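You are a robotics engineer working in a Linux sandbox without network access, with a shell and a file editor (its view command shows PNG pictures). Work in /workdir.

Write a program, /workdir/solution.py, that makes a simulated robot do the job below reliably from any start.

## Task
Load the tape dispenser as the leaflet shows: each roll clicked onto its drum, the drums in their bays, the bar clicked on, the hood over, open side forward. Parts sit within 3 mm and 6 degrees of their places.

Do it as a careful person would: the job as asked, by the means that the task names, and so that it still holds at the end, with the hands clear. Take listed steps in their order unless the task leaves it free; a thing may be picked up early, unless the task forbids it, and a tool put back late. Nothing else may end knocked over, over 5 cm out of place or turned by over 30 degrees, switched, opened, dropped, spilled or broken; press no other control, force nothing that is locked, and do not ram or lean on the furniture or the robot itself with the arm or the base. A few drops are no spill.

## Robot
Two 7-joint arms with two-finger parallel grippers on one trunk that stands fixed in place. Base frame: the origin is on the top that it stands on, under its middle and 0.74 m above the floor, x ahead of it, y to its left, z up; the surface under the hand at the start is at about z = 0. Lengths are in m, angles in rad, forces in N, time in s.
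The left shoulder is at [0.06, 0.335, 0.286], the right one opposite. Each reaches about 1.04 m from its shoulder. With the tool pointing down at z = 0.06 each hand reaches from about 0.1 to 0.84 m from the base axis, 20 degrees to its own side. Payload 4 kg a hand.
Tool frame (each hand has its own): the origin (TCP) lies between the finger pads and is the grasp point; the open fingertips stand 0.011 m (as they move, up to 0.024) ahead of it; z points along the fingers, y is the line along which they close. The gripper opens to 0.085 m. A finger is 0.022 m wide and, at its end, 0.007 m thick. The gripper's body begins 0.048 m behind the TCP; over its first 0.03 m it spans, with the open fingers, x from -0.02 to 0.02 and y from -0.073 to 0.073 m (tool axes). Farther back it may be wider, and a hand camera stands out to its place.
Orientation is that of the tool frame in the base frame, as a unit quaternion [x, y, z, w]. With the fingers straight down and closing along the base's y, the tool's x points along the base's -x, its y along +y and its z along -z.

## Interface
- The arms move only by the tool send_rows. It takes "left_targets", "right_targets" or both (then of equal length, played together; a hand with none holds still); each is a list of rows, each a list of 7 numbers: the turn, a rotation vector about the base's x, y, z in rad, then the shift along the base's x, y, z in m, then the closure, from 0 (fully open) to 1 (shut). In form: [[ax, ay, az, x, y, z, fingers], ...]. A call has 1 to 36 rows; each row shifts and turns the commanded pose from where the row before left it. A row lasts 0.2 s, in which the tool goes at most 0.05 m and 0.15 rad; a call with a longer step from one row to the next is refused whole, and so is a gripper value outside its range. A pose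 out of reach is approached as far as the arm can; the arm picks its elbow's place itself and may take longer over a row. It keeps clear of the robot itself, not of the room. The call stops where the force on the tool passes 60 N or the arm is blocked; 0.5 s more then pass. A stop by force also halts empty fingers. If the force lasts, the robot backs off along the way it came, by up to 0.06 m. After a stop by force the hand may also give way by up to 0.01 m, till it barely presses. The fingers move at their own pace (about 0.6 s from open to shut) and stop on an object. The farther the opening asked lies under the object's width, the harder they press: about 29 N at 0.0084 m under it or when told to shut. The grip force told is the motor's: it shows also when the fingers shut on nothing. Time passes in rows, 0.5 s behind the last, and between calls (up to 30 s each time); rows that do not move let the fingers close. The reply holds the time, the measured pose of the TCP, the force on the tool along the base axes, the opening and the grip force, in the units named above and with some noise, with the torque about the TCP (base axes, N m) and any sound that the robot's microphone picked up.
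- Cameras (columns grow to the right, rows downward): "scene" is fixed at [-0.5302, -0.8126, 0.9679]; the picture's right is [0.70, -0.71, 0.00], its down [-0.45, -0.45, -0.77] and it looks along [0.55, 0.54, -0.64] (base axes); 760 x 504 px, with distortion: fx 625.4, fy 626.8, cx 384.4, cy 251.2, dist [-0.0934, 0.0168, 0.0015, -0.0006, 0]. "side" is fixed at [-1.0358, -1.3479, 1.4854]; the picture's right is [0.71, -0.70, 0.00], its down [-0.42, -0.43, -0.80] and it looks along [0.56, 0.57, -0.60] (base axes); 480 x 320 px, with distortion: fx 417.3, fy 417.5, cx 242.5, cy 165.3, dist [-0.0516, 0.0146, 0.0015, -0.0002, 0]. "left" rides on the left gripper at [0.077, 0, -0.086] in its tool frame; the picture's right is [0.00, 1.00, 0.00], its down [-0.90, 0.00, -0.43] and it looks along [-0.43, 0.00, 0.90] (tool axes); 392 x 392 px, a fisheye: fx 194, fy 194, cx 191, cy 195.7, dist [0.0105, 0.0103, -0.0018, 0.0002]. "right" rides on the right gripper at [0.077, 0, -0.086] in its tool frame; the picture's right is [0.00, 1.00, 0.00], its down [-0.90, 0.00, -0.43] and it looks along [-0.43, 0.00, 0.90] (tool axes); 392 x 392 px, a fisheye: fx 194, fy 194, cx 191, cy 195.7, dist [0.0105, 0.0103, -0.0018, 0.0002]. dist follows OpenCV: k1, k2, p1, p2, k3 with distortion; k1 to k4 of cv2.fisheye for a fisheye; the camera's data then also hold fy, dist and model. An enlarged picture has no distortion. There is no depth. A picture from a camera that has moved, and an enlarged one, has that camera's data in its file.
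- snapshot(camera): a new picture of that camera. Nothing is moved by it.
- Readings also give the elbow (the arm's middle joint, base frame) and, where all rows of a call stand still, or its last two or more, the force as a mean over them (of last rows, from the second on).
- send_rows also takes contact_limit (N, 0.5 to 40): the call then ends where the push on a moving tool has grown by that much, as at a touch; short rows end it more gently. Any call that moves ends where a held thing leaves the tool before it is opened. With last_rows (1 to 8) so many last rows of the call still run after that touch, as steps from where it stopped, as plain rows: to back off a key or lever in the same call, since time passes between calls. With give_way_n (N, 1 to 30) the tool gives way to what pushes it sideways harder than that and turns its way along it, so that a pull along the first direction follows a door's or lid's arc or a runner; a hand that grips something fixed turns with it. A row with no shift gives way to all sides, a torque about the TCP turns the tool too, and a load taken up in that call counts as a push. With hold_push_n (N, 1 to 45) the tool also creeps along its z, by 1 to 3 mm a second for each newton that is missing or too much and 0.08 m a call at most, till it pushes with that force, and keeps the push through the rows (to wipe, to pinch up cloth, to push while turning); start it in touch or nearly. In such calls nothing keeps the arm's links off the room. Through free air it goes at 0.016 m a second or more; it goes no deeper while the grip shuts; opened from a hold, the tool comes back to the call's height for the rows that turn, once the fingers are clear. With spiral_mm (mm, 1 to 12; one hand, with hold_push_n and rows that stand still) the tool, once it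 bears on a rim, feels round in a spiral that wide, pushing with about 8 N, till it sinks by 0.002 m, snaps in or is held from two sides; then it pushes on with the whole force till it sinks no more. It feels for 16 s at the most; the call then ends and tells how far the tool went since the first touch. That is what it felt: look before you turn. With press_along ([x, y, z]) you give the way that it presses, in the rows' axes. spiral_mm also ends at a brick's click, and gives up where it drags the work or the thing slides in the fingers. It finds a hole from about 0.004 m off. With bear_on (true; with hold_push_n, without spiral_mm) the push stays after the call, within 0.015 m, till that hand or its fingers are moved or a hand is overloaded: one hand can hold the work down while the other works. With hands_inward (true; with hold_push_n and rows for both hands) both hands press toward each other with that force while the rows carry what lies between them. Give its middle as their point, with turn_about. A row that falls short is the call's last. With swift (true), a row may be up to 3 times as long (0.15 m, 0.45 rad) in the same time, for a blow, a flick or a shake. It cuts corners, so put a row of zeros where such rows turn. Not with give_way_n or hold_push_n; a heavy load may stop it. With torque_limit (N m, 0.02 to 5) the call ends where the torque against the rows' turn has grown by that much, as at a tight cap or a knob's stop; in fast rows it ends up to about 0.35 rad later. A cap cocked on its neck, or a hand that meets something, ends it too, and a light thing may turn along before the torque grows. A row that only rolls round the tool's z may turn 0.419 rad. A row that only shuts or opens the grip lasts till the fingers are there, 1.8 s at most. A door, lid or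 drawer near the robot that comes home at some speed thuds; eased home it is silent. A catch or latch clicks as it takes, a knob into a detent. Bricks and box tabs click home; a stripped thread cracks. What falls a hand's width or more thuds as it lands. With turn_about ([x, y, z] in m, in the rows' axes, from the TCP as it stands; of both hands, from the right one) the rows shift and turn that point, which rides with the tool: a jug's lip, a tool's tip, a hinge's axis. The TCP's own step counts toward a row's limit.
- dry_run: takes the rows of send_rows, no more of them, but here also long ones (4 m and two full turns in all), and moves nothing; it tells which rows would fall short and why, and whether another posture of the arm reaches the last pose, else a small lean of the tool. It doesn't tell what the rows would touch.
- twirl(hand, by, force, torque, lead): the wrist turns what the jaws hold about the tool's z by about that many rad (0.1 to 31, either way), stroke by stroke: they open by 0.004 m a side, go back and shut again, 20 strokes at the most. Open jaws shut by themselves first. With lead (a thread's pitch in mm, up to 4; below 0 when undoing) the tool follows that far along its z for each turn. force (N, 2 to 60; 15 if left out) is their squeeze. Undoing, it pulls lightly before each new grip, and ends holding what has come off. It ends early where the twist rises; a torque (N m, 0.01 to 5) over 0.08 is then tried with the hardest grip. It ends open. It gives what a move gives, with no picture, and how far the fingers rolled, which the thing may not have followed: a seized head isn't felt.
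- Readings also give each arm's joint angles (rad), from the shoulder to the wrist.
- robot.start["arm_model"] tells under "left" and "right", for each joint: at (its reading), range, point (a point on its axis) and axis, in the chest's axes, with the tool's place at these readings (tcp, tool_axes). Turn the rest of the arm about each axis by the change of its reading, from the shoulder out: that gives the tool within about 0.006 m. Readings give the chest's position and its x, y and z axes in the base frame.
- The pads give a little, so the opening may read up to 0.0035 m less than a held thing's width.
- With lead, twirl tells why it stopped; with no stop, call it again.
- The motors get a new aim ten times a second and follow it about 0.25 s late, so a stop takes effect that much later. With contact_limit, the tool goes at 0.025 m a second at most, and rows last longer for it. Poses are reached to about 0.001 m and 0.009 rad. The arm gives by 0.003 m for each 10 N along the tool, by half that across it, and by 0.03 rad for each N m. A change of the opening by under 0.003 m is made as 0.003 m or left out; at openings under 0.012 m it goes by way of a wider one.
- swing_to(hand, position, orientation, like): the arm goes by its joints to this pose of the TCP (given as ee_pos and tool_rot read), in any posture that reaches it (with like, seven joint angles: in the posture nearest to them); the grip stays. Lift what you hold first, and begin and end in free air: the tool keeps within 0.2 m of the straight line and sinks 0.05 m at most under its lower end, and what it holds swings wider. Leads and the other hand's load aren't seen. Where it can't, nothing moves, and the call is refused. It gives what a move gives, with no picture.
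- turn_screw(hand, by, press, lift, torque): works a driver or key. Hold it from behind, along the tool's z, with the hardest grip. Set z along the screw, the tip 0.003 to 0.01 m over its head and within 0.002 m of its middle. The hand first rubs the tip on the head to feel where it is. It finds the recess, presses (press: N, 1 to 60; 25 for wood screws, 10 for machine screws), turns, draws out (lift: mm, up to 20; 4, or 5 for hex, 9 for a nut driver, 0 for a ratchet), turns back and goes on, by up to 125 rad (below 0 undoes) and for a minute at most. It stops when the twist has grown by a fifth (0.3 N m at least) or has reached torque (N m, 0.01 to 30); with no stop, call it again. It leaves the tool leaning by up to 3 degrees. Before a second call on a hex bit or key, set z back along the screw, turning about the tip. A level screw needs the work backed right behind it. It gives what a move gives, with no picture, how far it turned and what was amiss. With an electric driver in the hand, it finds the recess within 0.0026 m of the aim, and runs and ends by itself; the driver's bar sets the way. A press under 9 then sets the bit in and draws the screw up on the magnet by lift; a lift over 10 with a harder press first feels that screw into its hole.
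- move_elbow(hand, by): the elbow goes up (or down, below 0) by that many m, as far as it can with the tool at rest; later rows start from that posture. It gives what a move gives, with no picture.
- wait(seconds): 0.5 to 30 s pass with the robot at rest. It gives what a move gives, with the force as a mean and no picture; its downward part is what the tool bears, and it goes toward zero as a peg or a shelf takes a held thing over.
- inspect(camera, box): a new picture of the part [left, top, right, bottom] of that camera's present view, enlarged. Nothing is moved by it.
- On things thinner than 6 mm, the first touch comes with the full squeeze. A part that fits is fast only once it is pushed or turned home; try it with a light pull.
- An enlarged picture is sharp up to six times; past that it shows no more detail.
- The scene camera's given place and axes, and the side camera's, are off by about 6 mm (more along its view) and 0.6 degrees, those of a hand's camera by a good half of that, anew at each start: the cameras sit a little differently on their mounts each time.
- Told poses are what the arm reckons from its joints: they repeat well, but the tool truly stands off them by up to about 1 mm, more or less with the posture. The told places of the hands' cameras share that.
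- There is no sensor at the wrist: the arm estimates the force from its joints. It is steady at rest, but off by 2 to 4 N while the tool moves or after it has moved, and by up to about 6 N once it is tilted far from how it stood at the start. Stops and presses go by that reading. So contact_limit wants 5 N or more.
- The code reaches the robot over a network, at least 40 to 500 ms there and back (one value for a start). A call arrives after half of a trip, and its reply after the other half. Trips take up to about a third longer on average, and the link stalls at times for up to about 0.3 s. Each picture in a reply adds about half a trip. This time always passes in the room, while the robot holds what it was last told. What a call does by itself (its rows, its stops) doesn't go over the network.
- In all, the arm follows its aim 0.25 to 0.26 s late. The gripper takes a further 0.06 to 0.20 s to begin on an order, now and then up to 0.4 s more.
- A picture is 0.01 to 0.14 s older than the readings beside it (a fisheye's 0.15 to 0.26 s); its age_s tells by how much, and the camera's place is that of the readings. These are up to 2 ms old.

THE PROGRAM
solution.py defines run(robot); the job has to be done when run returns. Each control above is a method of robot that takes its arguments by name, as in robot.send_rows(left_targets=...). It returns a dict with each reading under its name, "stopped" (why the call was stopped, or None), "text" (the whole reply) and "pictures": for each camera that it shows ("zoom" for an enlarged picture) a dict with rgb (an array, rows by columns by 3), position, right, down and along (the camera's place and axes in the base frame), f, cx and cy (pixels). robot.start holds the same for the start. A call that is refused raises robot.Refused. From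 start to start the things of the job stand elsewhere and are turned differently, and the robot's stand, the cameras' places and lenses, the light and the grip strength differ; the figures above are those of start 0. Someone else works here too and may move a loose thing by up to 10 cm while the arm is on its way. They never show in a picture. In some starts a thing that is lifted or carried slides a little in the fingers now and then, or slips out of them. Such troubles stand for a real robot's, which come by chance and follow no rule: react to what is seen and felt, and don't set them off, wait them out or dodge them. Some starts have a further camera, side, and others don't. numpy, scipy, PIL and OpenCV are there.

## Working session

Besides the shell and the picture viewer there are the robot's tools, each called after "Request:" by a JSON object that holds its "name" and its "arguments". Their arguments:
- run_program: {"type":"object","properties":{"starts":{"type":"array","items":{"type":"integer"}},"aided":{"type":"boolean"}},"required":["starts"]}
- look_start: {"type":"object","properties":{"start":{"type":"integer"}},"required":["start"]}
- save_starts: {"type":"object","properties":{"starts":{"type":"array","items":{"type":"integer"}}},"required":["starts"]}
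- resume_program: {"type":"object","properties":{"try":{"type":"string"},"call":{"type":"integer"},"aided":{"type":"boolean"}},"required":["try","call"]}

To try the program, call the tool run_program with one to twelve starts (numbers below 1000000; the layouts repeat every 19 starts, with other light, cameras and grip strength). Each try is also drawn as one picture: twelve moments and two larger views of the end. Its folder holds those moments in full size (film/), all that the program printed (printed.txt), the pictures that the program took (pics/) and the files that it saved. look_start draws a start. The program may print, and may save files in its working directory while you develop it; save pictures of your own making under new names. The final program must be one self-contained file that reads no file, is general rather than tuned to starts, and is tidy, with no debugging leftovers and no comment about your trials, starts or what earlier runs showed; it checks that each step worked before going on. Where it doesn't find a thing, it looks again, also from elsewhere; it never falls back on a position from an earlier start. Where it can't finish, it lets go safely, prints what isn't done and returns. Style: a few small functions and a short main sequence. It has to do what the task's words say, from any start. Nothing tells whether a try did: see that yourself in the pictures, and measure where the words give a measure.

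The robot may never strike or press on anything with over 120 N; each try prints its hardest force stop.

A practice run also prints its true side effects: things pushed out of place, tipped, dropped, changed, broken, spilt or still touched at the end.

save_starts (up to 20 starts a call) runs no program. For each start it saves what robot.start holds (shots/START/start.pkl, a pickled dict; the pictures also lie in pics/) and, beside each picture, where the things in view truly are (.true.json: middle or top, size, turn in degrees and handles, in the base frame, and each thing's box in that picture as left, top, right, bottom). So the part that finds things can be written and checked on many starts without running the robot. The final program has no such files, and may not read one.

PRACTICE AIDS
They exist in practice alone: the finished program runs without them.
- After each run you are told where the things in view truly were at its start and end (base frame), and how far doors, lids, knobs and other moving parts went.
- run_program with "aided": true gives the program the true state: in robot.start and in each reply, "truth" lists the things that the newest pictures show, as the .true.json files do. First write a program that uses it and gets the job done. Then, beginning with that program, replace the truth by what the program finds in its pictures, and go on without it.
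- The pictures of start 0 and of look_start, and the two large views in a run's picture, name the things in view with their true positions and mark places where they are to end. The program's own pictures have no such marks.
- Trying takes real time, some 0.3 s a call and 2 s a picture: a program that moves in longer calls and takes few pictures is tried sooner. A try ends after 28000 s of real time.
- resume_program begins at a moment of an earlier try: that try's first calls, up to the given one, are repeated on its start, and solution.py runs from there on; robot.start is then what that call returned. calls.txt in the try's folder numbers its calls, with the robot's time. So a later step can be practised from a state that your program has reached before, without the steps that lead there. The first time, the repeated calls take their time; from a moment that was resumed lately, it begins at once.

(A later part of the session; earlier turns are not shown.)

View /workdir/view/scenes0.png

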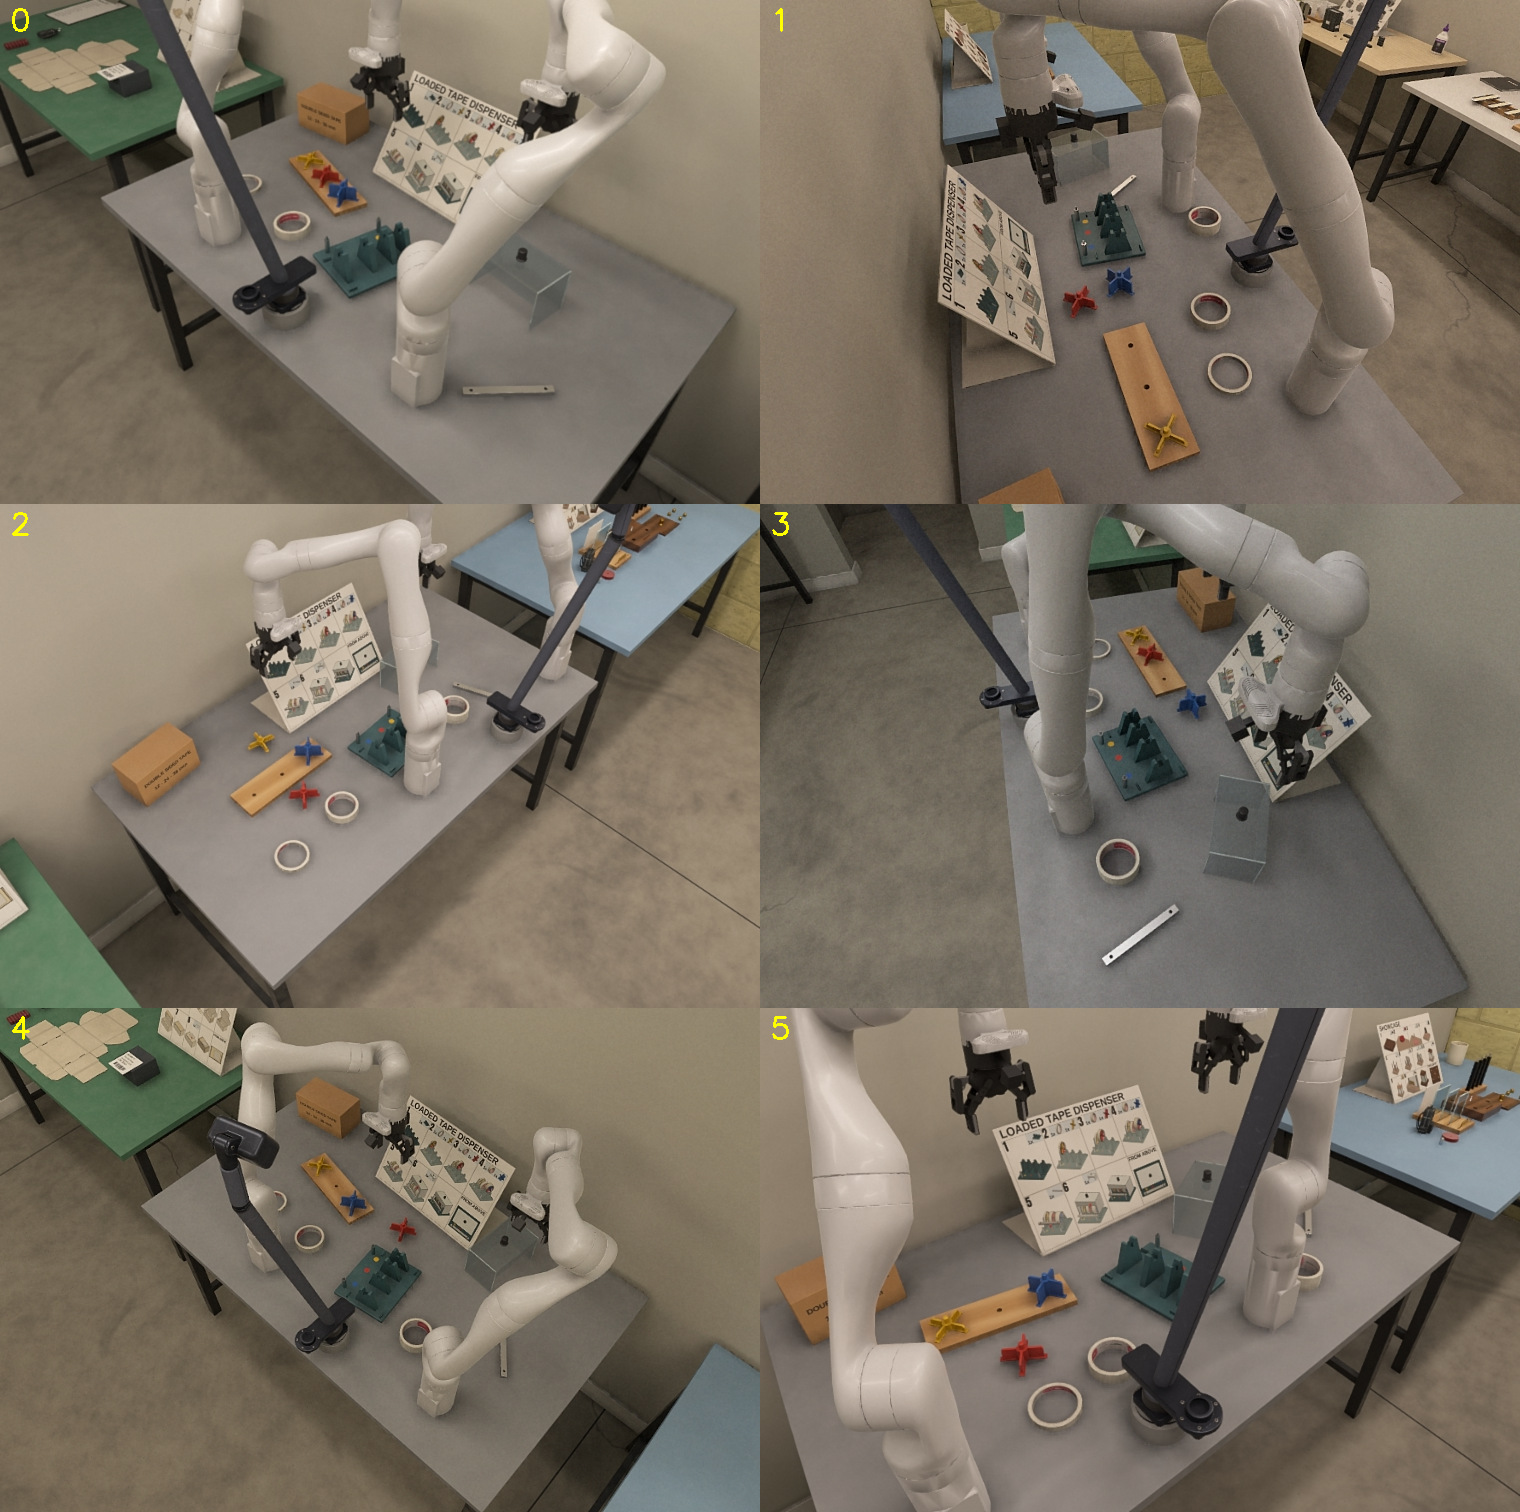

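View /workdir/view/scenes1.png

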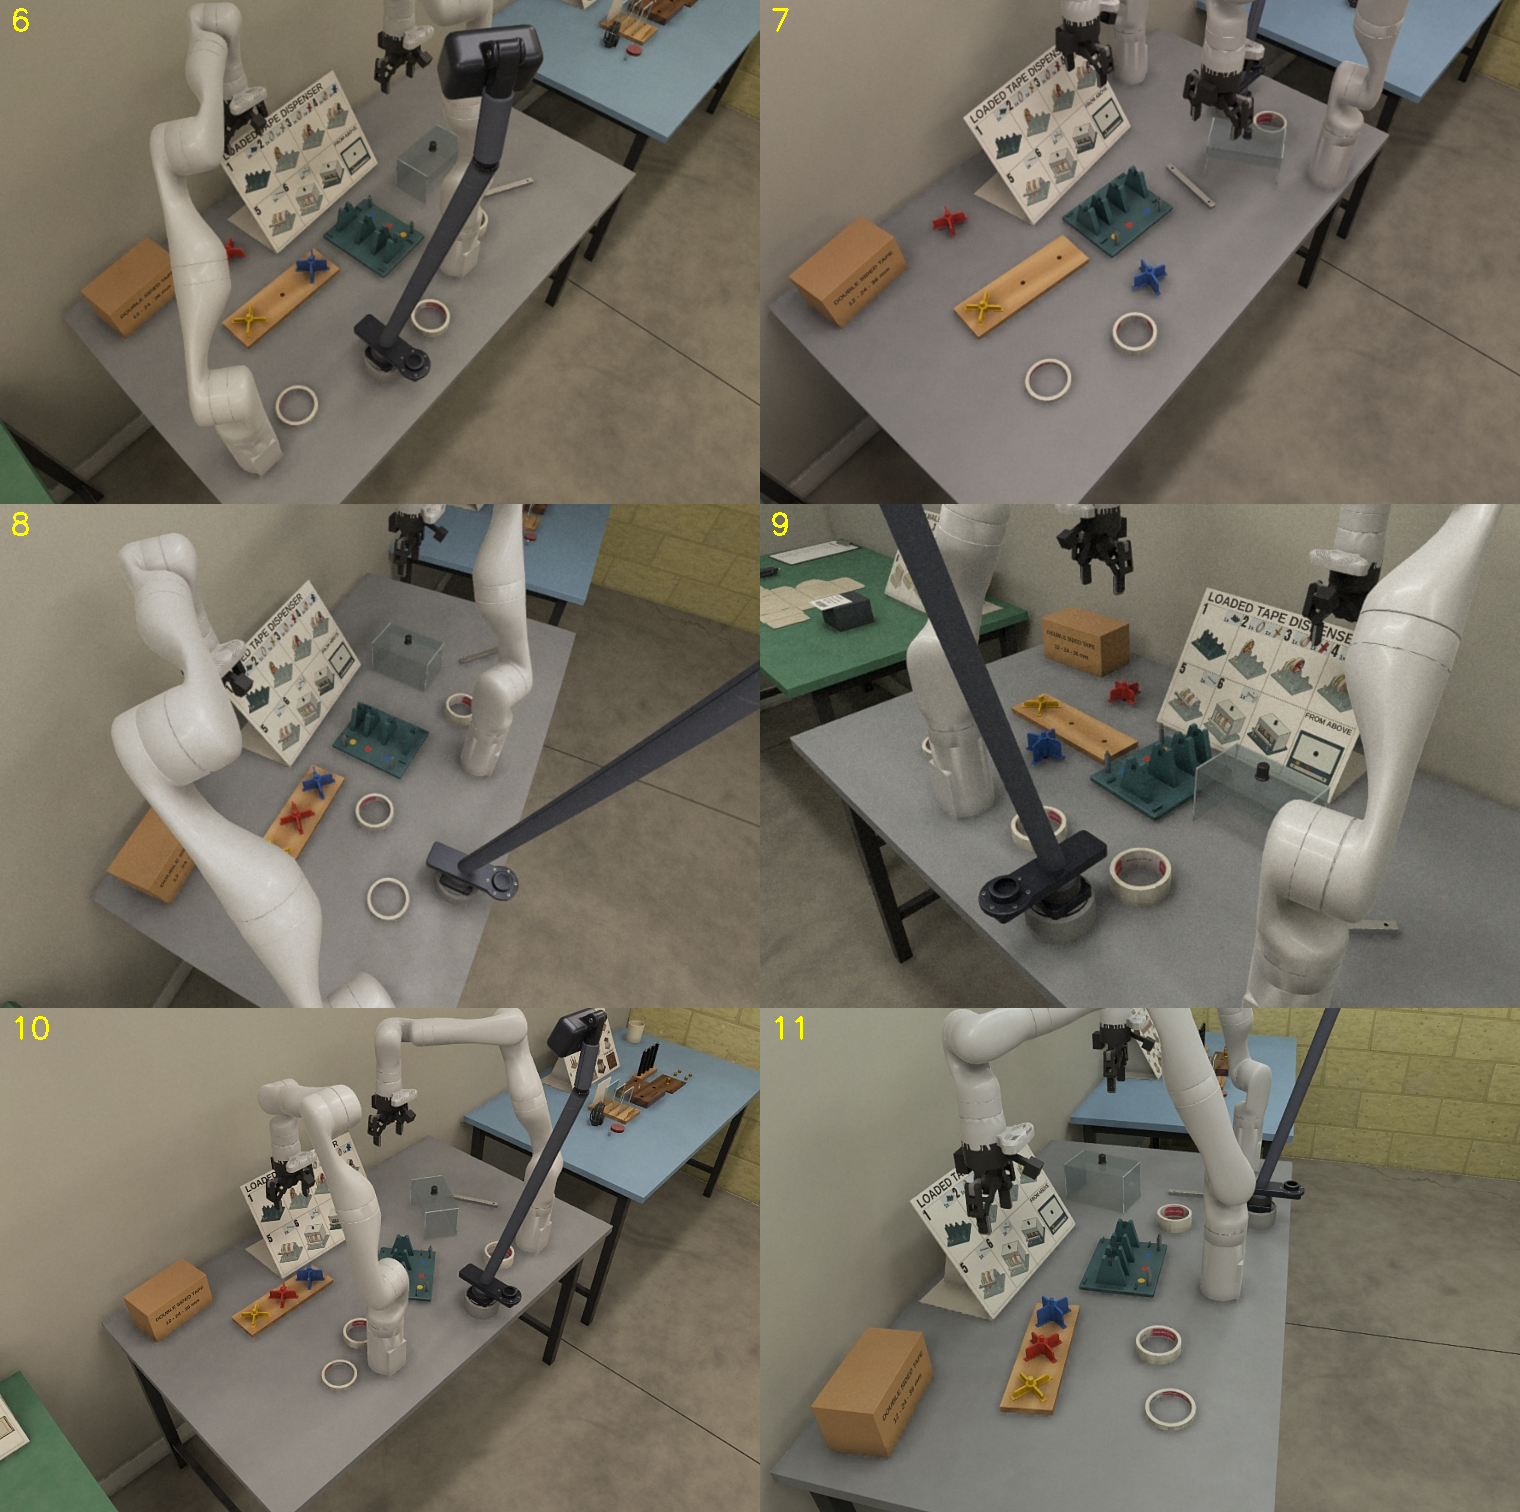

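View /workdir/view/scenes2.png

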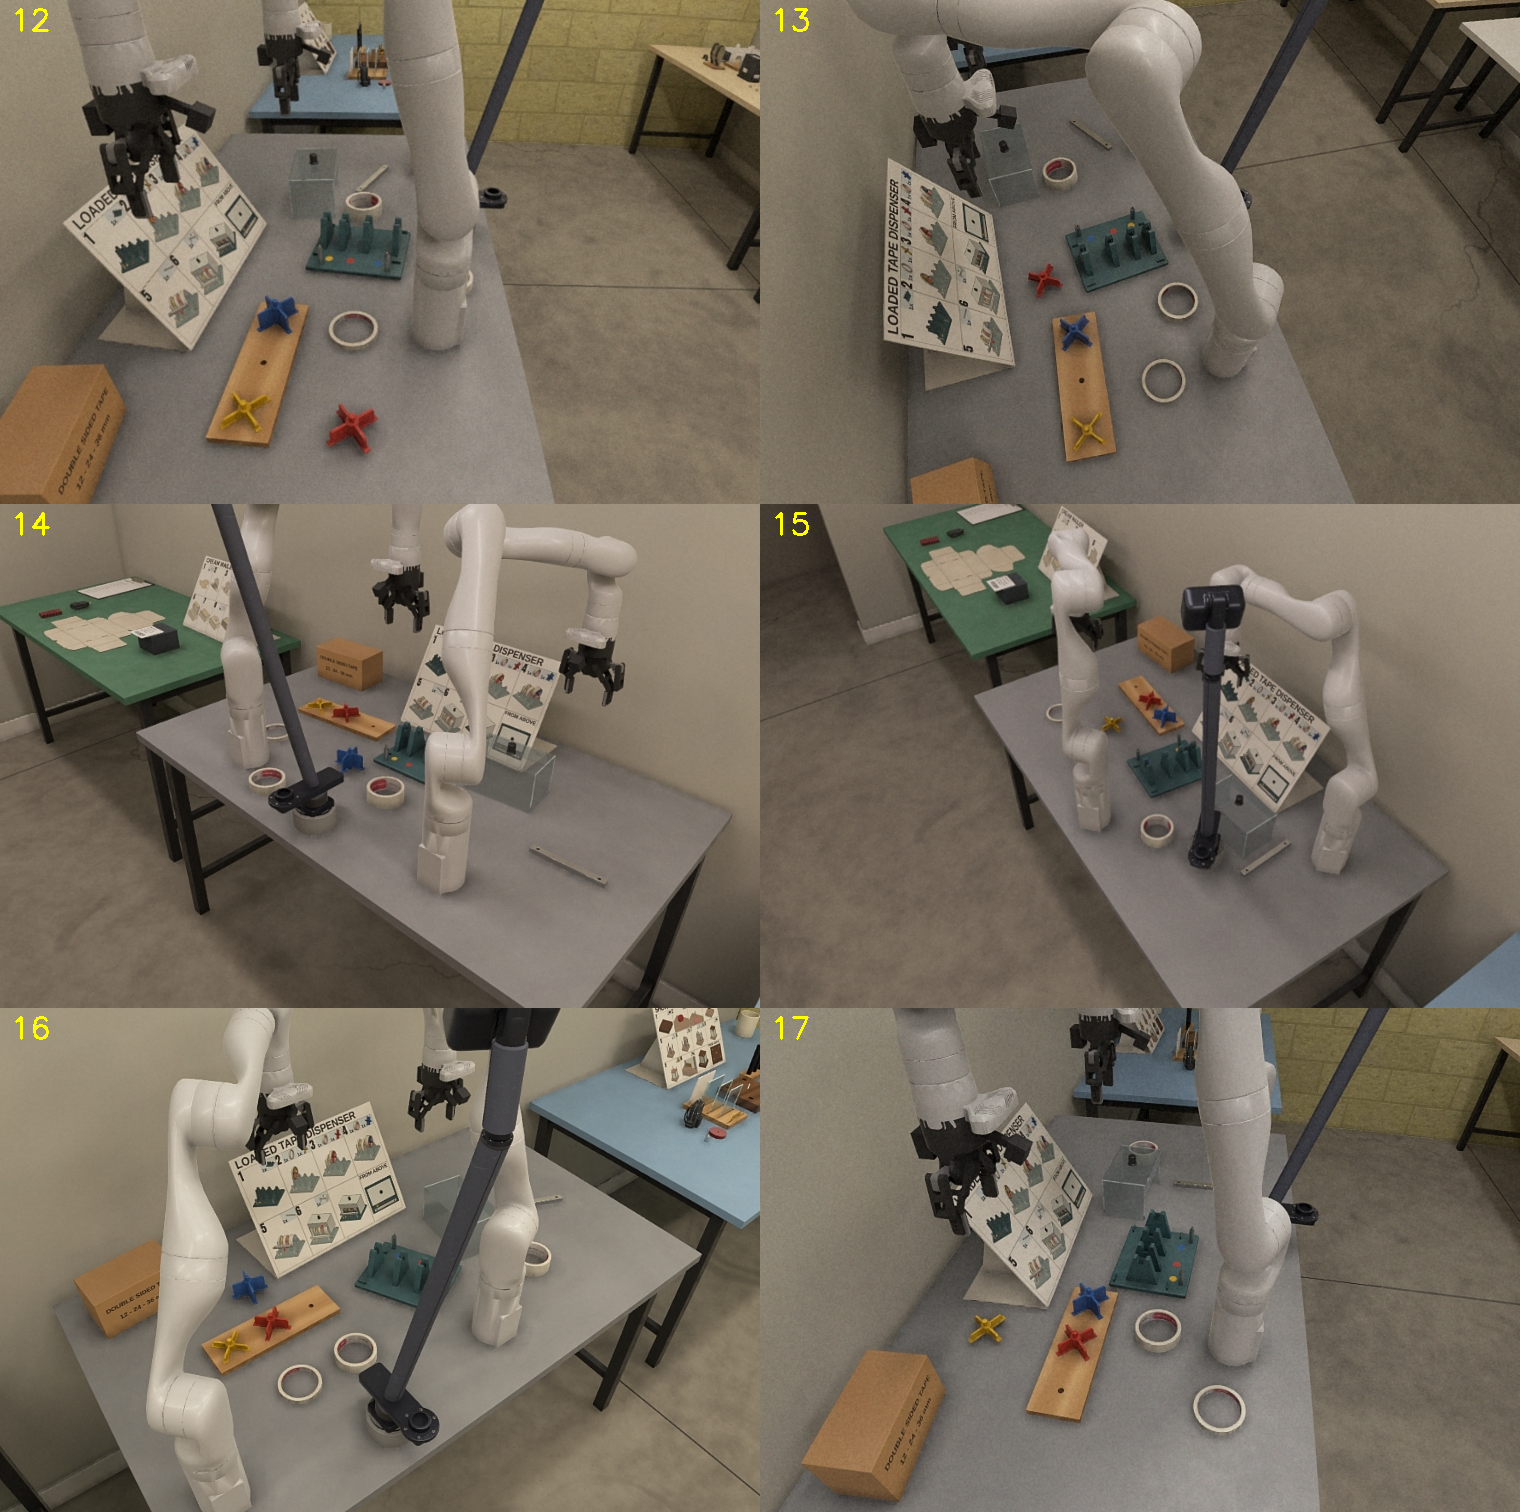

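```bash
cd /workdir; cat > truth.py <<'E'
import json,glob
def truth(s):
    T={}
    for f in glob.glob(f'/workdir/shots/{s}/pics/*.true.json'):
        for t in json.load(open(f))['things']:
            T[t['name']]=t
    return T
E
python3 -c "
from truth import *
for s in range(19):
    T=truth(s)
    print('--',s)
    print('; '.join(f\"{n.replace('tape ','')[:9]} {T[n]['centre'][0]:.2f},{T[n]['centre'][1]:.2f},{T[n]['yaw']:.0f}\" for n in sorted(T)))
import collections
S=collections.defaultdict(set)
for s in range(19):
    for n,t in truth(s).items(): S[n].add((tuple(t['size']),tuple(t['foot_top_z'])))
for n in S: print(n,S[n])
"
```

```text
-- 0
bench dis 0.24,-0.00,168; blue drum 0.36,0.22,-105; clear dus 0.39,-0.31,-96; leaflet 0.60,0.05,-93; loading b 0.39,0.31,-105; medium ro 0.19,0.22,33; narrow ro 0.22,0.46,-78; red drum 0.39,0.31,-105; rest bar 0.17,-0.46,-44; wide roll 0.17,-0.23,-107; yellow dr 0.42,0.41,-105
-- 1
bench dis 0.30,-0.26,84; blue drum 0.33,-0.07,-104; clear dus 0.29,-0.62,15; leaflet 0.60,-0.13,-93; loading b 0.36,0.20,-91; medium ro 0.16,0.08,23; narrow ro 0.19,0.23,-79; red drum 0.43,-0.05,6; rest bar 0.20,-0.45,36; wide roll 0.03,-0.21,100; yellow dr 0.36,0.31,-91
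-- 2
bench dis 0.22,0.28,94; blue drum 0.35,0.49,-90; clear dus 0.38,0.03,-79; leaflet 0.56,0.26,-90; loading b 0.35,0.59,-90; medium ro 0.15,0.55,-4; narrow ro 0.13,0.74,-12; red drum 0.25,0.60,95; rest bar 0.16,-0.07,-161; wide roll 0.16,0.05,166; yellow dr 0.49,0.55,-147
-- 3
bench dis 0.25,-0.20,-79; blue drum 0.43,-0.09,48; clear dus 0.39,-0.48,-117; leaflet 0.61,-0.20,-88; loading b 0.37,0.14,-82; medium ro 0.15,0.00,93; narrow ro 0.22,0.22,-69; red drum 0.37,0.14,-82; rest bar 0.14,-0.62,22; wide roll 0.13,-0.47,-164; yellow dr 0.35,0.24,-82
-- 4
bench dis 0.22,0.03,-173; blue drum 0.37,0.28,-103; clear dus 0.52,-0.19,-6; leaflet 0.60,0.10,-94; loading b 0.39,0.38,-103; medium ro 0.19,0.29,-94; narrow ro 0.21,0.48,10; red drum 0.41,0.10,72; rest bar 0.30,-0.37,-142; wide roll 0.16,-0.17,-42; yellow dr 0.42,0.48,-103
-- 5
bench dis 0.26,-0.23,11; blue drum 0.37,-0.01,-100; clear dus 0.39,-0.47,-59; leaflet 0.60,-0.28,-88; loading b 0.39,0.09,-100; medium ro 0.14,-0.01,-156; narrow ro 0.13,0.12,105; red drum 0.25,0.11,-168; rest bar 0.22,-0.68,127; wide roll 0.08,-0.47,128; yellow dr 0.41,0.19,-100
-- 6
bench dis 0.27,-0.25,3; blue drum 0.30,-0.06,-90; clear dus 0.30,-0.52,-88; leaflet 0.53,-0.24,-85; loading b 0.30,0.04,-90; medium ro -0.00,-0.15,-110; narrow ro 0.07,0.21,2; red drum 0.50,0.05,175; sealed ca 0.56,0.28,-84; rest bar 0.11,-0.63,-116; wide roll 0.10,-0.45,-68; yellow dr 0.30,0.14,-90
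-- 7
bench dis 0.50,0.00,176; blue drum 0.61,0.19,-158; clear dus 0.18,0.15,117; leaflet 0.46,-0.25,-173; medium ro 0.74,0.25,100; narrow ro 0.92,0.18,50; red drum 0.78,-0.28,-163; rest bar 0.32,0.08,-104; wide roll 0.01,0.12,-154; yellow dr 0.90,-0.04,172
-- 8
bench dis 0.32,-0.28,176; blue drum 0.40,-0.08,-90; clear dus 0.37,-0.56,-5; leaflet 0.60,-0.31,-89; loading b 0.40,0.03,-90; medium ro 0.24,-0.07,120; narrow ro 0.12,0.10,-51; red drum 0.40,0.03,-90; sealed ca 0.61,0.23,-84; rest bar 0.17,-0.73,-130; wide roll 0.16,-0.47,29; yellow dr 0.40,0.13,-90
-- 9
bench dis 0.35,0.13,179; blue drum 0.25,0.34,-116; clear dus 0.35,-0.09,-91; leaflet 0.60,0.07,-90; loading b 0.35,0.39,-90; medium ro 0.09,0.17,132; narrow ro 0.13,0.52,-116; red drum 0.52,0.40,-57; sealed ca 0.61,0.63,-84; rest bar 0.25,-0.29,-48; wide roll 0.13,-0.04,99; yellow dr 0.35,0.49,-90
-- 10
bench dis 0.24,0.06,-53; blue drum 0.42,0.28,-89; clear dus 0.36,-0.20,147; leaflet 0.59,0.12,-90; loading b 0.42,0.38,-89; medium ro 0.17,0.32,-86; narrow ro 0.11,0.45,174; red drum 0.42,0.38,-89; sealed ca 0.61,0.63,-84; rest bar 0.33,-0.37,26; wide roll 0.09,-0.20,-143; yellow dr 0.42,0.48,-89
-- 11
bench dis 0.29,0.30,-88; blue drum 0.39,0.53,-82; clear dus 0.43,-0.03,-13; leaflet 0.59,0.33,-97; loading b 0.38,0.63,-82; medium ro 0.16,0.56,46; narrow ro 0.10,0.71,-133; red drum 0.38,0.63,-82; sealed ca 0.61,0.83,-84; rest bar 0.17,-0.10,4; wide roll 0.21,0.07,66; yellow dr 0.36,0.73,-82
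-- 12
bench dis 0.22,0.09,173; blue drum 0.36,0.33,-92; clear dus 0.35,-0.14,-86; leaflet 0.58,0.18,-95; loading b 0.36,0.43,-92; medium ro 0.02,0.19,-89; narrow ro 0.21,0.34,-139; red drum 0.20,0.55,-99; sealed ca 0.61,0.63,-84; rest bar 0.21,-0.26,66; wide roll 0.22,-0.09,-13; yellow dr 0.36,0.53,-92
-- 13
bench dis 0.23,0.01,8; blue drum 0.36,0.21,-93; clear dus 0.45,-0.30,-86; leaflet 0.60,0.04,-87; medium ro 0.12,0.18,-64; narrow ro 0.20,0.35,144; red drum 0.41,0.06,16; rest bar 0.21,-0.41,121; wide roll 0.32,-0.26,-95; yellow dr 0.37,0.41,-93
-- 14
bench dis 0.37,-0.01,-86; blue drum 0.21,0.11,-118; clear dus 0.42,-0.24,96; leaflet 0.60,-0.01,-88; loading b 0.39,0.31,-82; medium ro 0.01,0.20,-1; narrow ro 0.19,0.39,-79; red drum 0.39,0.31,-82; rest bar 0.27,-0.50,93; wide roll 0.18,-0.05,49; yellow dr 0.38,0.41,-82
-- 15
bench dis 0.30,0.16,130; blue drum 0.50,0.22,-138; clear dus 0.11,-0.07,49; leaflet 0.40,-0.09,-135; loading b 0.58,0.29,-138; medium ro 0.29,0.42,114; narrow ro 0.47,0.57,-109; red drum 0.58,0.29,-138; rest bar 0.02,-0.16,140; wide roll 0.04,0.14,64; yellow dr 0.45,0.39,-82
-- 16
bench dis 0.30,-0.28,28; blue drum 0.48,0.05,-55; clear dus 0.35,-0.49,-8; leaflet 0.59,-0.23,-86; loading b 0.35,0.06,-89; medium ro 0.18,-0.04,-176; narrow ro 0.19,0.09,-23; red drum 0.35,0.06,-89; rest bar 0.32,-0.74,-112; wide roll 0.15,-0.56,163; yellow dr 0.35,0.17,-89
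-- 17
bench dis 0.24,0.12,-93; blue drum 0.35,0.29,-90; clear dus 0.35,-0.12,-93; leaflet 0.55,0.10,-88; loading b 0.35,0.39,-90; medium ro 0.21,0.33,37; narrow ro 0.08,0.47,33; red drum 0.35,0.39,-90; sealed ca 0.61,0.63,-84; rest bar 0.16,-0.22,1; wide roll 0.36,-0.35,-17; yellow dr 0.54,0.38,14
-- 18
bench dis 0.47,-0.06,-11; blue drum 0.68,-0.06,-176; clear dus 0.22,-0.08,-101; leaflet 0.53,-0.30,-176; medium ro 0.73,0.12,17; narrow ro 0.46,0.14,76; red drum 0.78,-0.05,-176; rest bar 0.21,0.06,177; wide roll 0.39,0.27,-160; yellow dr 0.99,-0.06,93
bench tape dispenser {((0.21, 0.172, 0.084), (0.0, 0.084))}
yellow drum {((0.068, 0.068, 0.038), (0.0, 0.038)), ((0.068, 0.068, 0.038), (0.004, 0.042))}
red drum {((0.068, 0.068, 0.05), (0.004, 0.054)), ((0.068, 0.068, 0.05), (0.0, 0.05))}
blue drum {((0.068, 0.068, 0.062), (0.0, 0.062)), ((0.068, 0.068, 0.062), (0.004, 0.066))}
clear dust hood {((0.184, 0.11, 0.135), (0.0, 0.135))}
narrow tape roll {((0.091, 0.091, 0.012), (0.0, 0.012))}
medium tape roll {((0.091, 0.091, 0.024), (0.0, 0.024))}
wide tape roll {((0.091, 0.091, 0.036), (0.0, 0.036))}
tape rest bar {((0.176, 0.016, 0.012), (0.0, 0.012))}
leaflet {((0.42, 0.193, 0.265), (0.0, 0.265))}
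loading board {((0.3, 0.096, 0.014), (0.0, 0.014))}
sealed tape carton {((0.2, 0.11, 0.11), (0.0, 0.11))}
```

```bash
cd /workdir; cat > solution.py <<'E'
import numpy as np, cv2, pickle
def save(name, r, cam='zoom'):
    p=r['pictures'][cam]
    cv2.imwrite(name+'.png', p['rgb'][:,:,::-1])
    print(name, p['rgb'].shape, {k:v for k,v in p.items() if k!='rgb'})
def run(robot):
    print([m for m in dir(robot) if not m.startswith('_')])
    print(robot.start.get('truth'))
    r=robot.inspect(camera='scene', box=[220,70,430,260]); save('leaf',r); print(r['text']); print(r.keys())
    for i,(x,y) in enumerate([(245,105),(305,90),(345,80),(265,170),(320,160),(365,140)]):
        r=robot.inspect(camera='scene', box=[x,y,x+70,y+70]); save(f'leaf{i}',r)
    r=robot.inspect(camera='scene', box=[330,210,480,330]); save('disp',r)
    r=robot.inspect(camera='scene', box=[220,250,350,380]); save('drum',r)
    r=robot.inspect(camera='left', box=[100,0,300,200]); save('l',r)
    r=robot.inspect(camera='left', box=[150,50,250,150]); save('l2',r)
    r=robot.send_rows(left_targets=[[0,0,0,0,0,0.01,0]]); print(r['text'], r.keys(), r['pictures'].keys())
E
```

```text
(no output)
```

Request:
{"name": "run_program", "arguments": {"starts": [5], "aided": true}}

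```text
start 5: the program ran to its end; ended at 4 s after 12 calls; force stops 0; side effects: none; picture: runs/002_start5/film.png
truly, at the start (base frame, m): bench tape dispenser middle [0.261, -0.228, 0.042], turned 11.0 degrees; yellow drum middle [0.409, 0.193, 0.023], turned -100.0 degrees; red drum middle [0.252, 0.114, 0.025], turned -168.0 degrees; blue drum middle [0.374, -0.008, 0.035], turned -100.0 degrees; clear dust hood middle [0.385, -0.472, 0.068], turned -59.0 degrees; narrow tape roll middle [0.128, 0.124, 0.006], turned 105.0 degrees; medium tape roll middle [0.144, -0.009, 0.012], turned -156.0 degrees; wide tape roll middle [0.084, -0.471, 0.018], turned 128.0 degrees; tape rest bar middle [0.219, -0.681, 0.006], turned 127.0 degrees; loading board middle [0.391, 0.092, 0.007], turned -100.0 degrees; leaflet middle [0.605, -0.277, 0.133], turned -88.0 degrees
truly, at the end (base frame, m): bench tape dispenser middle [0.261, -0.228, 0.042], turned 11.0 degrees; yellow drum middle [0.409, 0.193, 0.023], turned -100.0 degrees; red drum middle [0.252, 0.114, 0.025], turned -168.0 degrees; blue drum middle [0.374, -0.008, 0.035], turned -100.0 degrees; clear dust hood middle [0.385, -0.472, 0.068], turned -59.0 degrees; narrow tape roll middle [0.128, 0.124, 0.006], turned 105.0 degrees; medium tape roll middle [0.144, -0.009, 0.012], turned -156.0 degrees; wide tape roll middle [0.084, -0.471, 0.018], turned 128.0 degrees; tape rest bar middle [0.219, -0.681, 0.006], turned 127.0 degrees; loading board middle [0.391, 0.092, 0.007], turned -100.0 degrees; leaflet middle [0.605, -0.277, 0.133], turned -88.0 degrees
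 array([-0.3726,  0.343 ,  0.7195]), 'right': array([-0.6206, -0.7841,  0.    ]), 'down': array([-0.4816,  0.3812, -0.7892]), 'along': array([ 0.6188, -0.4898, -0.6141]), 'f': 3742.0, 'cx': 267.6, 'cy': 799.3, 'age_s': 0.019}
disp (505, 760, 3) {'position': array([-0.3726,  0.343 ,  0.7195]), 'right': array([-0.6206, -0.7841,  0.    ]), 'down': array([-0.4816,  0.3812, -0.7892]), 'along': array([ 0.6188, -0.4898, -0.6141]), 'f': 2193.5, 'cx': 292.7, 'cy': 173.1, 'age_s': 0.02}
drum (505, 760, 3) {'position': array([-0.3726,  0.343 ,  0.7195]), 'right': array([-0.6206, -0.7841,  0.    ]), 'down': array([-0.4816,  0.3812, -0.7892]), 'along': array([ 0.6188, -0.4898, -0.6141]), 'f': 2005.4, 'cx': 765.6, 'cy': 4.9, 'age_s': 0.021}
l (392, 392, 3) {'position': array([ 0.3818, -0.0045,  0.4514]), 'right': array([3.e-04, 1.e+00, 5.e-04]), 'down': array([ 9.030e-01, -4.000e-04,  4.297e-01]), 'along': array([ 4.297e-01,  4.000e-04, -9.030e-01]), 'f': 133.1, 'cx': 106.4, 'cy': 285.2, 'age_s': 0.223}
l2 (392, 392, 3) {'position': array([ 0.3818, -0.0045,  0.4514]), 'right': array([3.e-04, 1.e+00, 5.e-04]), 'down': array([ 9.030e-01, -4.000e-04,  4.297e-01]), 'along': array([ 4.297e-01,  3.000e-04, -9.030e-01]), 'f': 546.5, 'cx': 162.0, 'cy': 523.0, 'age_s': 0.238}
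clock: 4.1
left_ee_pos: [0.459, -0.0041, 0.374]
left_tool_rot: [0.0, 1.0, 0.0, -0.001]
left_ft_force: [0.2, -0.2, -0.2]
left_moment: [0.2, 0.04, -0.04]
left_gripper_width: 0.0853
left_finger_force: 0.1
left_joint angles: [0.59, 0.529, -0.216, 0.946, 0.11, 1.677, 2.377]
left_elbow: [0.239, 0.2172, 0.65]
right_ee_pos: [0.3623, -0.4639, 0.3574]
right_tool_rot: [0.0, 1.0, 0.0, -0.001]
right_ft_force: [0.0, -0.6, 0.0]
right_moment: [0.05, 0.04, 0.01]
right_gripper_width: 0.0853
right_finger_force: 0.0
right_joint angles: [-0.059, 0.038, 0.38, 1.662, -0.014, 1.447, -2.7]
right_elbow: [0.078, -0.337, 0.7059]
left joints allow a turn about the tool's z of: [0.698, -5.934]
chest position: [-0.0, -0.0001, 0.2858]
chest axes: [[1.0, 0.0, 0.0], [0.0, 1.0, 0.0], [0.0, 0.0, 1.0]] dict_keys(['stopped', 'text', 'clock', 'left_ee_pos', 'left_tool_rot', 'left_ft_force', 'left_moment', 'left_gripper_width', 'left_finger_force', 'left_joint angles', 'left_elbow', 'right_ee_pos', 'right_tool_rot', 'right_ft_force', 'right_moment', 'right_gripper_width', 'right_finger_force', 'right_joint angles', 'right_elbow', "left joints allow a turn about the tool's z of", 'chest position', 'chest axes', 'truth', 'pictures']) dict_keys([])
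```

```bash
cd /workdir; ls runs/002_start5 runs/002_start5/*/; head -c 2500 runs/002_start5/printed.txt; cat runs/002_start5/calls.txt
```

```text
runs/002_start5:
calls.txt
disp.png
drum.png
film
film.png
l.png
l2.png
leaf.png
leaf0.png
leaf1.png
leaf2.png
leaf3.png
leaf4.png
leaf5.png
pics
printed.txt
solution.py

runs/002_start5/film/:
00_0s.png
01_0s.png
02_0s.png
03_0s.png
04_0s.png
05_0s.png
06_4s.png
07_4s.png
08_4s.png
09_4s.png
10_4s.png
11_4s.png

runs/002_start5/pics/:
000_left.json
000_left.png
000_right.json
000_right.png
000_scene.json
000_scene.png
000_side.json
000_side.png
001_zoom.json
001_zoom.png
002_zoom.json
002_zoom.png
003_zoom.json
003_zoom.png
004_zoom.json
004_zoom.png
005_zoom.json
005_zoom.png
006_zoom.json
006_zoom.png
007_zoom.json
007_zoom.png
008_zoom.json
008_zoom.png
009_zoom.json
009_zoom.png
010_zoom.json
010_zoom.png
011_zoom.json
011_zoom.png
['Refused', 'start']
[{'name': 'bench tape dispenser', 'centre': [0.261, -0.228, 0.042], 'size': [0.21, 0.172, 0.084], 'yaw': 11.0, 'tilt': 0, 'foot_top_z': [0.0, 0.084]}, {'name': 'yellow drum', 'centre': [0.409, 0.193, 0.023], 'size': [0.068, 0.068, 0.038], 'yaw': -100.0, 'tilt': 0, 'foot_top_z': [0.004, 0.042]}, {'name': 'red drum', 'centre': [0.252, 0.114, 0.025], 'size': [0.068, 0.068, 0.05], 'yaw': -168.0, 'tilt': 0, 'foot_top_z': [0.0, 0.05]}, {'name': 'blue drum', 'centre': [0.374, -0.008, 0.035], 'size': [0.068, 0.068, 0.062], 'yaw': -100.0, 'tilt': 0, 'foot_top_z': [0.004, 0.066]}, {'name': 'clear dust hood', 'centre': [0.385, -0.472, 0.068], 'size': [0.184, 0.11, 0.135], 'yaw': -59.0, 'tilt': 0, 'foot_top_z': [0.0, 0.135]}, {'name': 'narrow tape roll', 'centre': [0.128, 0.124, 0.006], 'size': [0.091, 0.091, 0.012], 'yaw': 105.0, 'tilt': 0, 'foot_top_z': [0.0, 0.012]}, {'name': 'medium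 tape roll', 'centre': [0.144, -0.009, 0.012], 'size': [0.091, 0.091, 0.024], 'yaw': -156.0, 'tilt': 0, 'foot_top_z': [0.0, 0.024]}, {'name': 'wide tape roll', 'centre': [0.084, -0.471, 0.018], 'size': [0.091, 0.091, 0.036], 'yaw': 128.0, 'tilt': 0, 'foot_top_z': [0.0, 0.036]}, {'name': 'tape rest bar', 'centre': [0.219, -0.681, 0.006], 'size': [0.176, 0.016, 0.012], 'yaw': 127.0, 'tilt': 0, 'foot_top_z': [0.0, 0.012]}, {'name': 'loading board', 'centre': [0.391, 0.092, 0.007], 'size': [0.3, 0.096, 0.014], 'yaw': -100.0, 'tilt': 0, 'foot_top_z': [0.0, 0.014]}, {'name': 'leaflet', 'centre': [0.605, -0.277, 0.133], 'size': [0.42, 0.193, 0.265], 'yaw': -88.0, 'tilt': 0, 'foot_top_z': [0.0, 0.265]}]
leaf (505, 760, 3) {'position': array([-0.3726,  0.343 ,  0.7195]), 'right': array([-0.6206, -0.7841,  0.    ]), 'down': array([-0.4816,  0.3812, -0.7892]), 'along': array([ 0.6188, -0.4898, -0.6141]), 'f': 1362.3, 'cx': 538.4, 'cy': 481.7, 'age_s': 0.023}
2.61 times; it has an f, cx and cy of its own
dict_keys(['stopped', 'text', '2.61 times; it has an f, cx and cy of its own', 'truth', 'pictures'])
leaf0 (505, 760, 3) {'position': array([-0.3726,  0.343 ,  0.7195]), 'right': array([-0.6206, -0.7841,  0.    ]), 'down': array([-0.4816,  0.3812, -0.7892]), 'along': array([ 0.6188, -0.4898, -0.6141]), 'f': 3673.6, 'cx': 1121.6, 'cy': 1040.9, 'age_s': 0.024}
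leaf1 (505, 760, 3) {'position': array([-0.3726,  0.343 ,  0.7195]), 'right': array([-0.6206, -0.7841,  0.    ]), 'down': array([-0.4816,  0.3812, -0.7892]), 'along': array([ 0.6188, -0.4898, -0.6141]), 'f': 3687.1, 'cx': 61 0.1 s inspect
2 0.4 s inspect
3 0.7 s inspect
4 1.0 s inspect
5 1.3 s inspect
6 1.6 s inspect
7 1.9 s inspect
8 2.2 s inspect
9 2.5 s inspect
10 2.8 s inspect
11 3.1 s inspect
12 4.1 s send_rows
```

View /workdir/runs/002_start5/film.png

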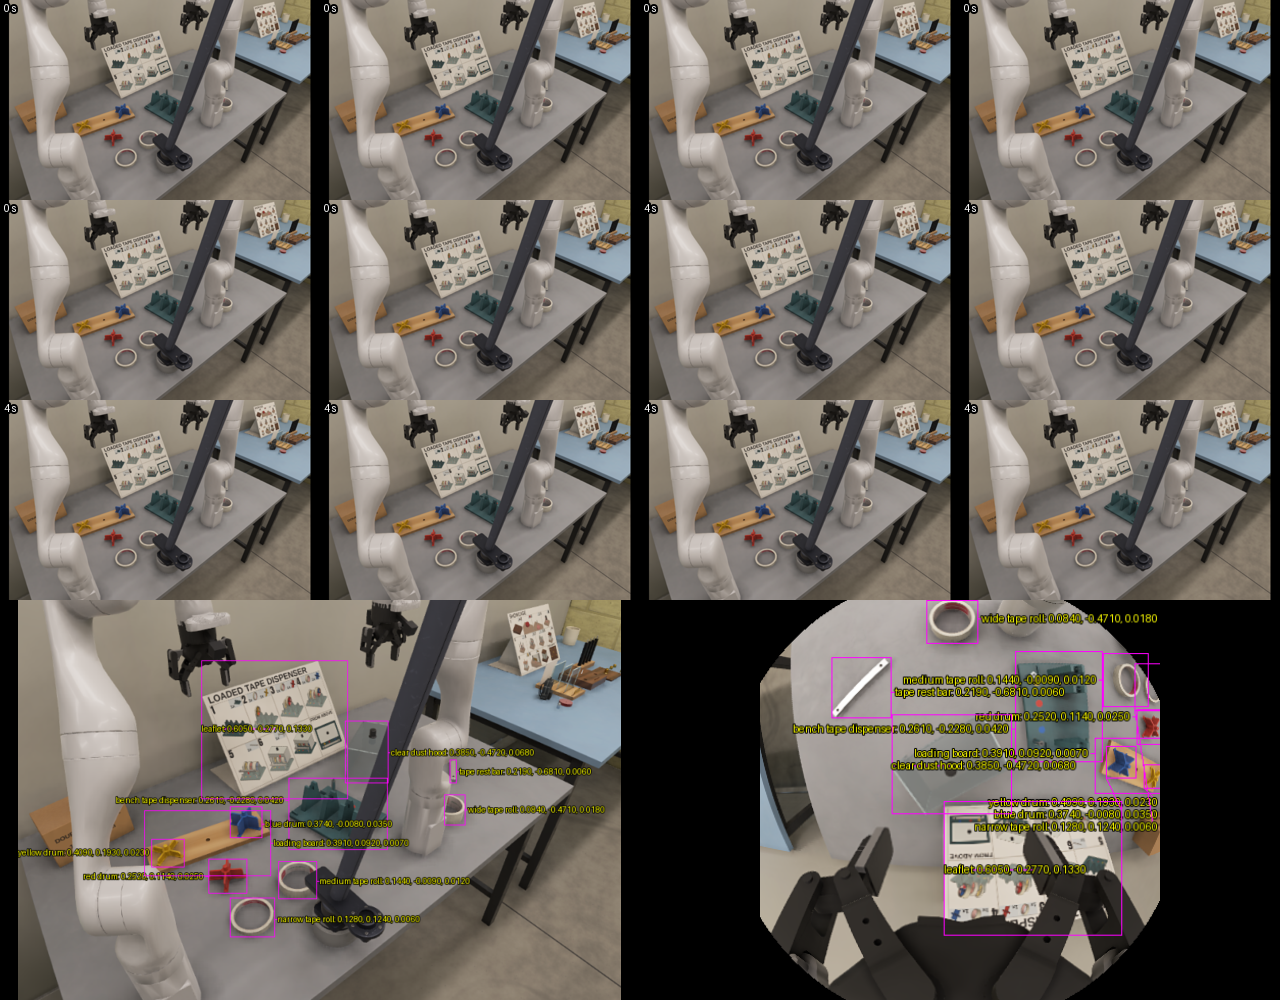

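View /workdir/runs/002_start5/leaf.png

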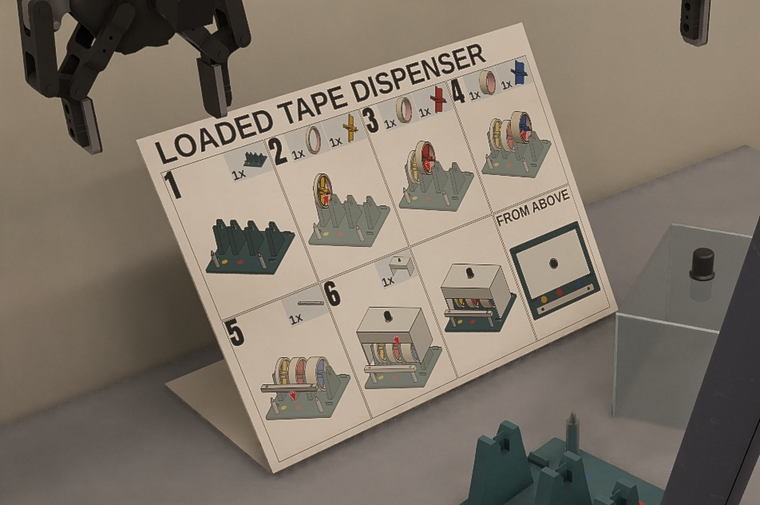

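```bash
cd /workdir; cat > mont.py <<'E'
import sys,cv2,numpy as np
def mont(files,out,cols=2,scale=1.0,label=True):
    ims=[cv2.imread(f) if isinstance(f,str) else f for f in files]
    ims=[cv2.resize(i,None,fx=scale,fy=scale,interpolation=cv2.INTER_CUBIC if scale>1 else cv2.INTER_AREA) for i in ims]
    h=max(i.shape[0] for i in ims); w=max(i.shape[1] for i in ims)
    rows=(len(ims)+cols-1)//cols
    M=np.zeros((h*rows,w*cols,3),np.uint8)
    for k,i in enumerate(ims):
        i=i.copy()
        if label and isinstance(files[k],str): cv2.putText(i,files[k].split('/')[-1][:-4],(3,14),0,0.5,(0,255,255),1)
        M[k//cols*h:k//cols*h+i.shape[0],k%cols*w:k%cols*w+i.shape[1]]=i
    cv2.imwrite(out,M)
if __name__=='__main__':
    mont(sys.argv[4:],sys.argv[1],int(sys.argv[2]),float(sys.argv[3]))
E
python3 mont.py view/a.png 2 1 runs/002_start5/leaf?.png; python3 mont.py view/b.png 2 1 runs/002_start5/{disp,drum,l,l2}.png
```

```text
(no output)
```

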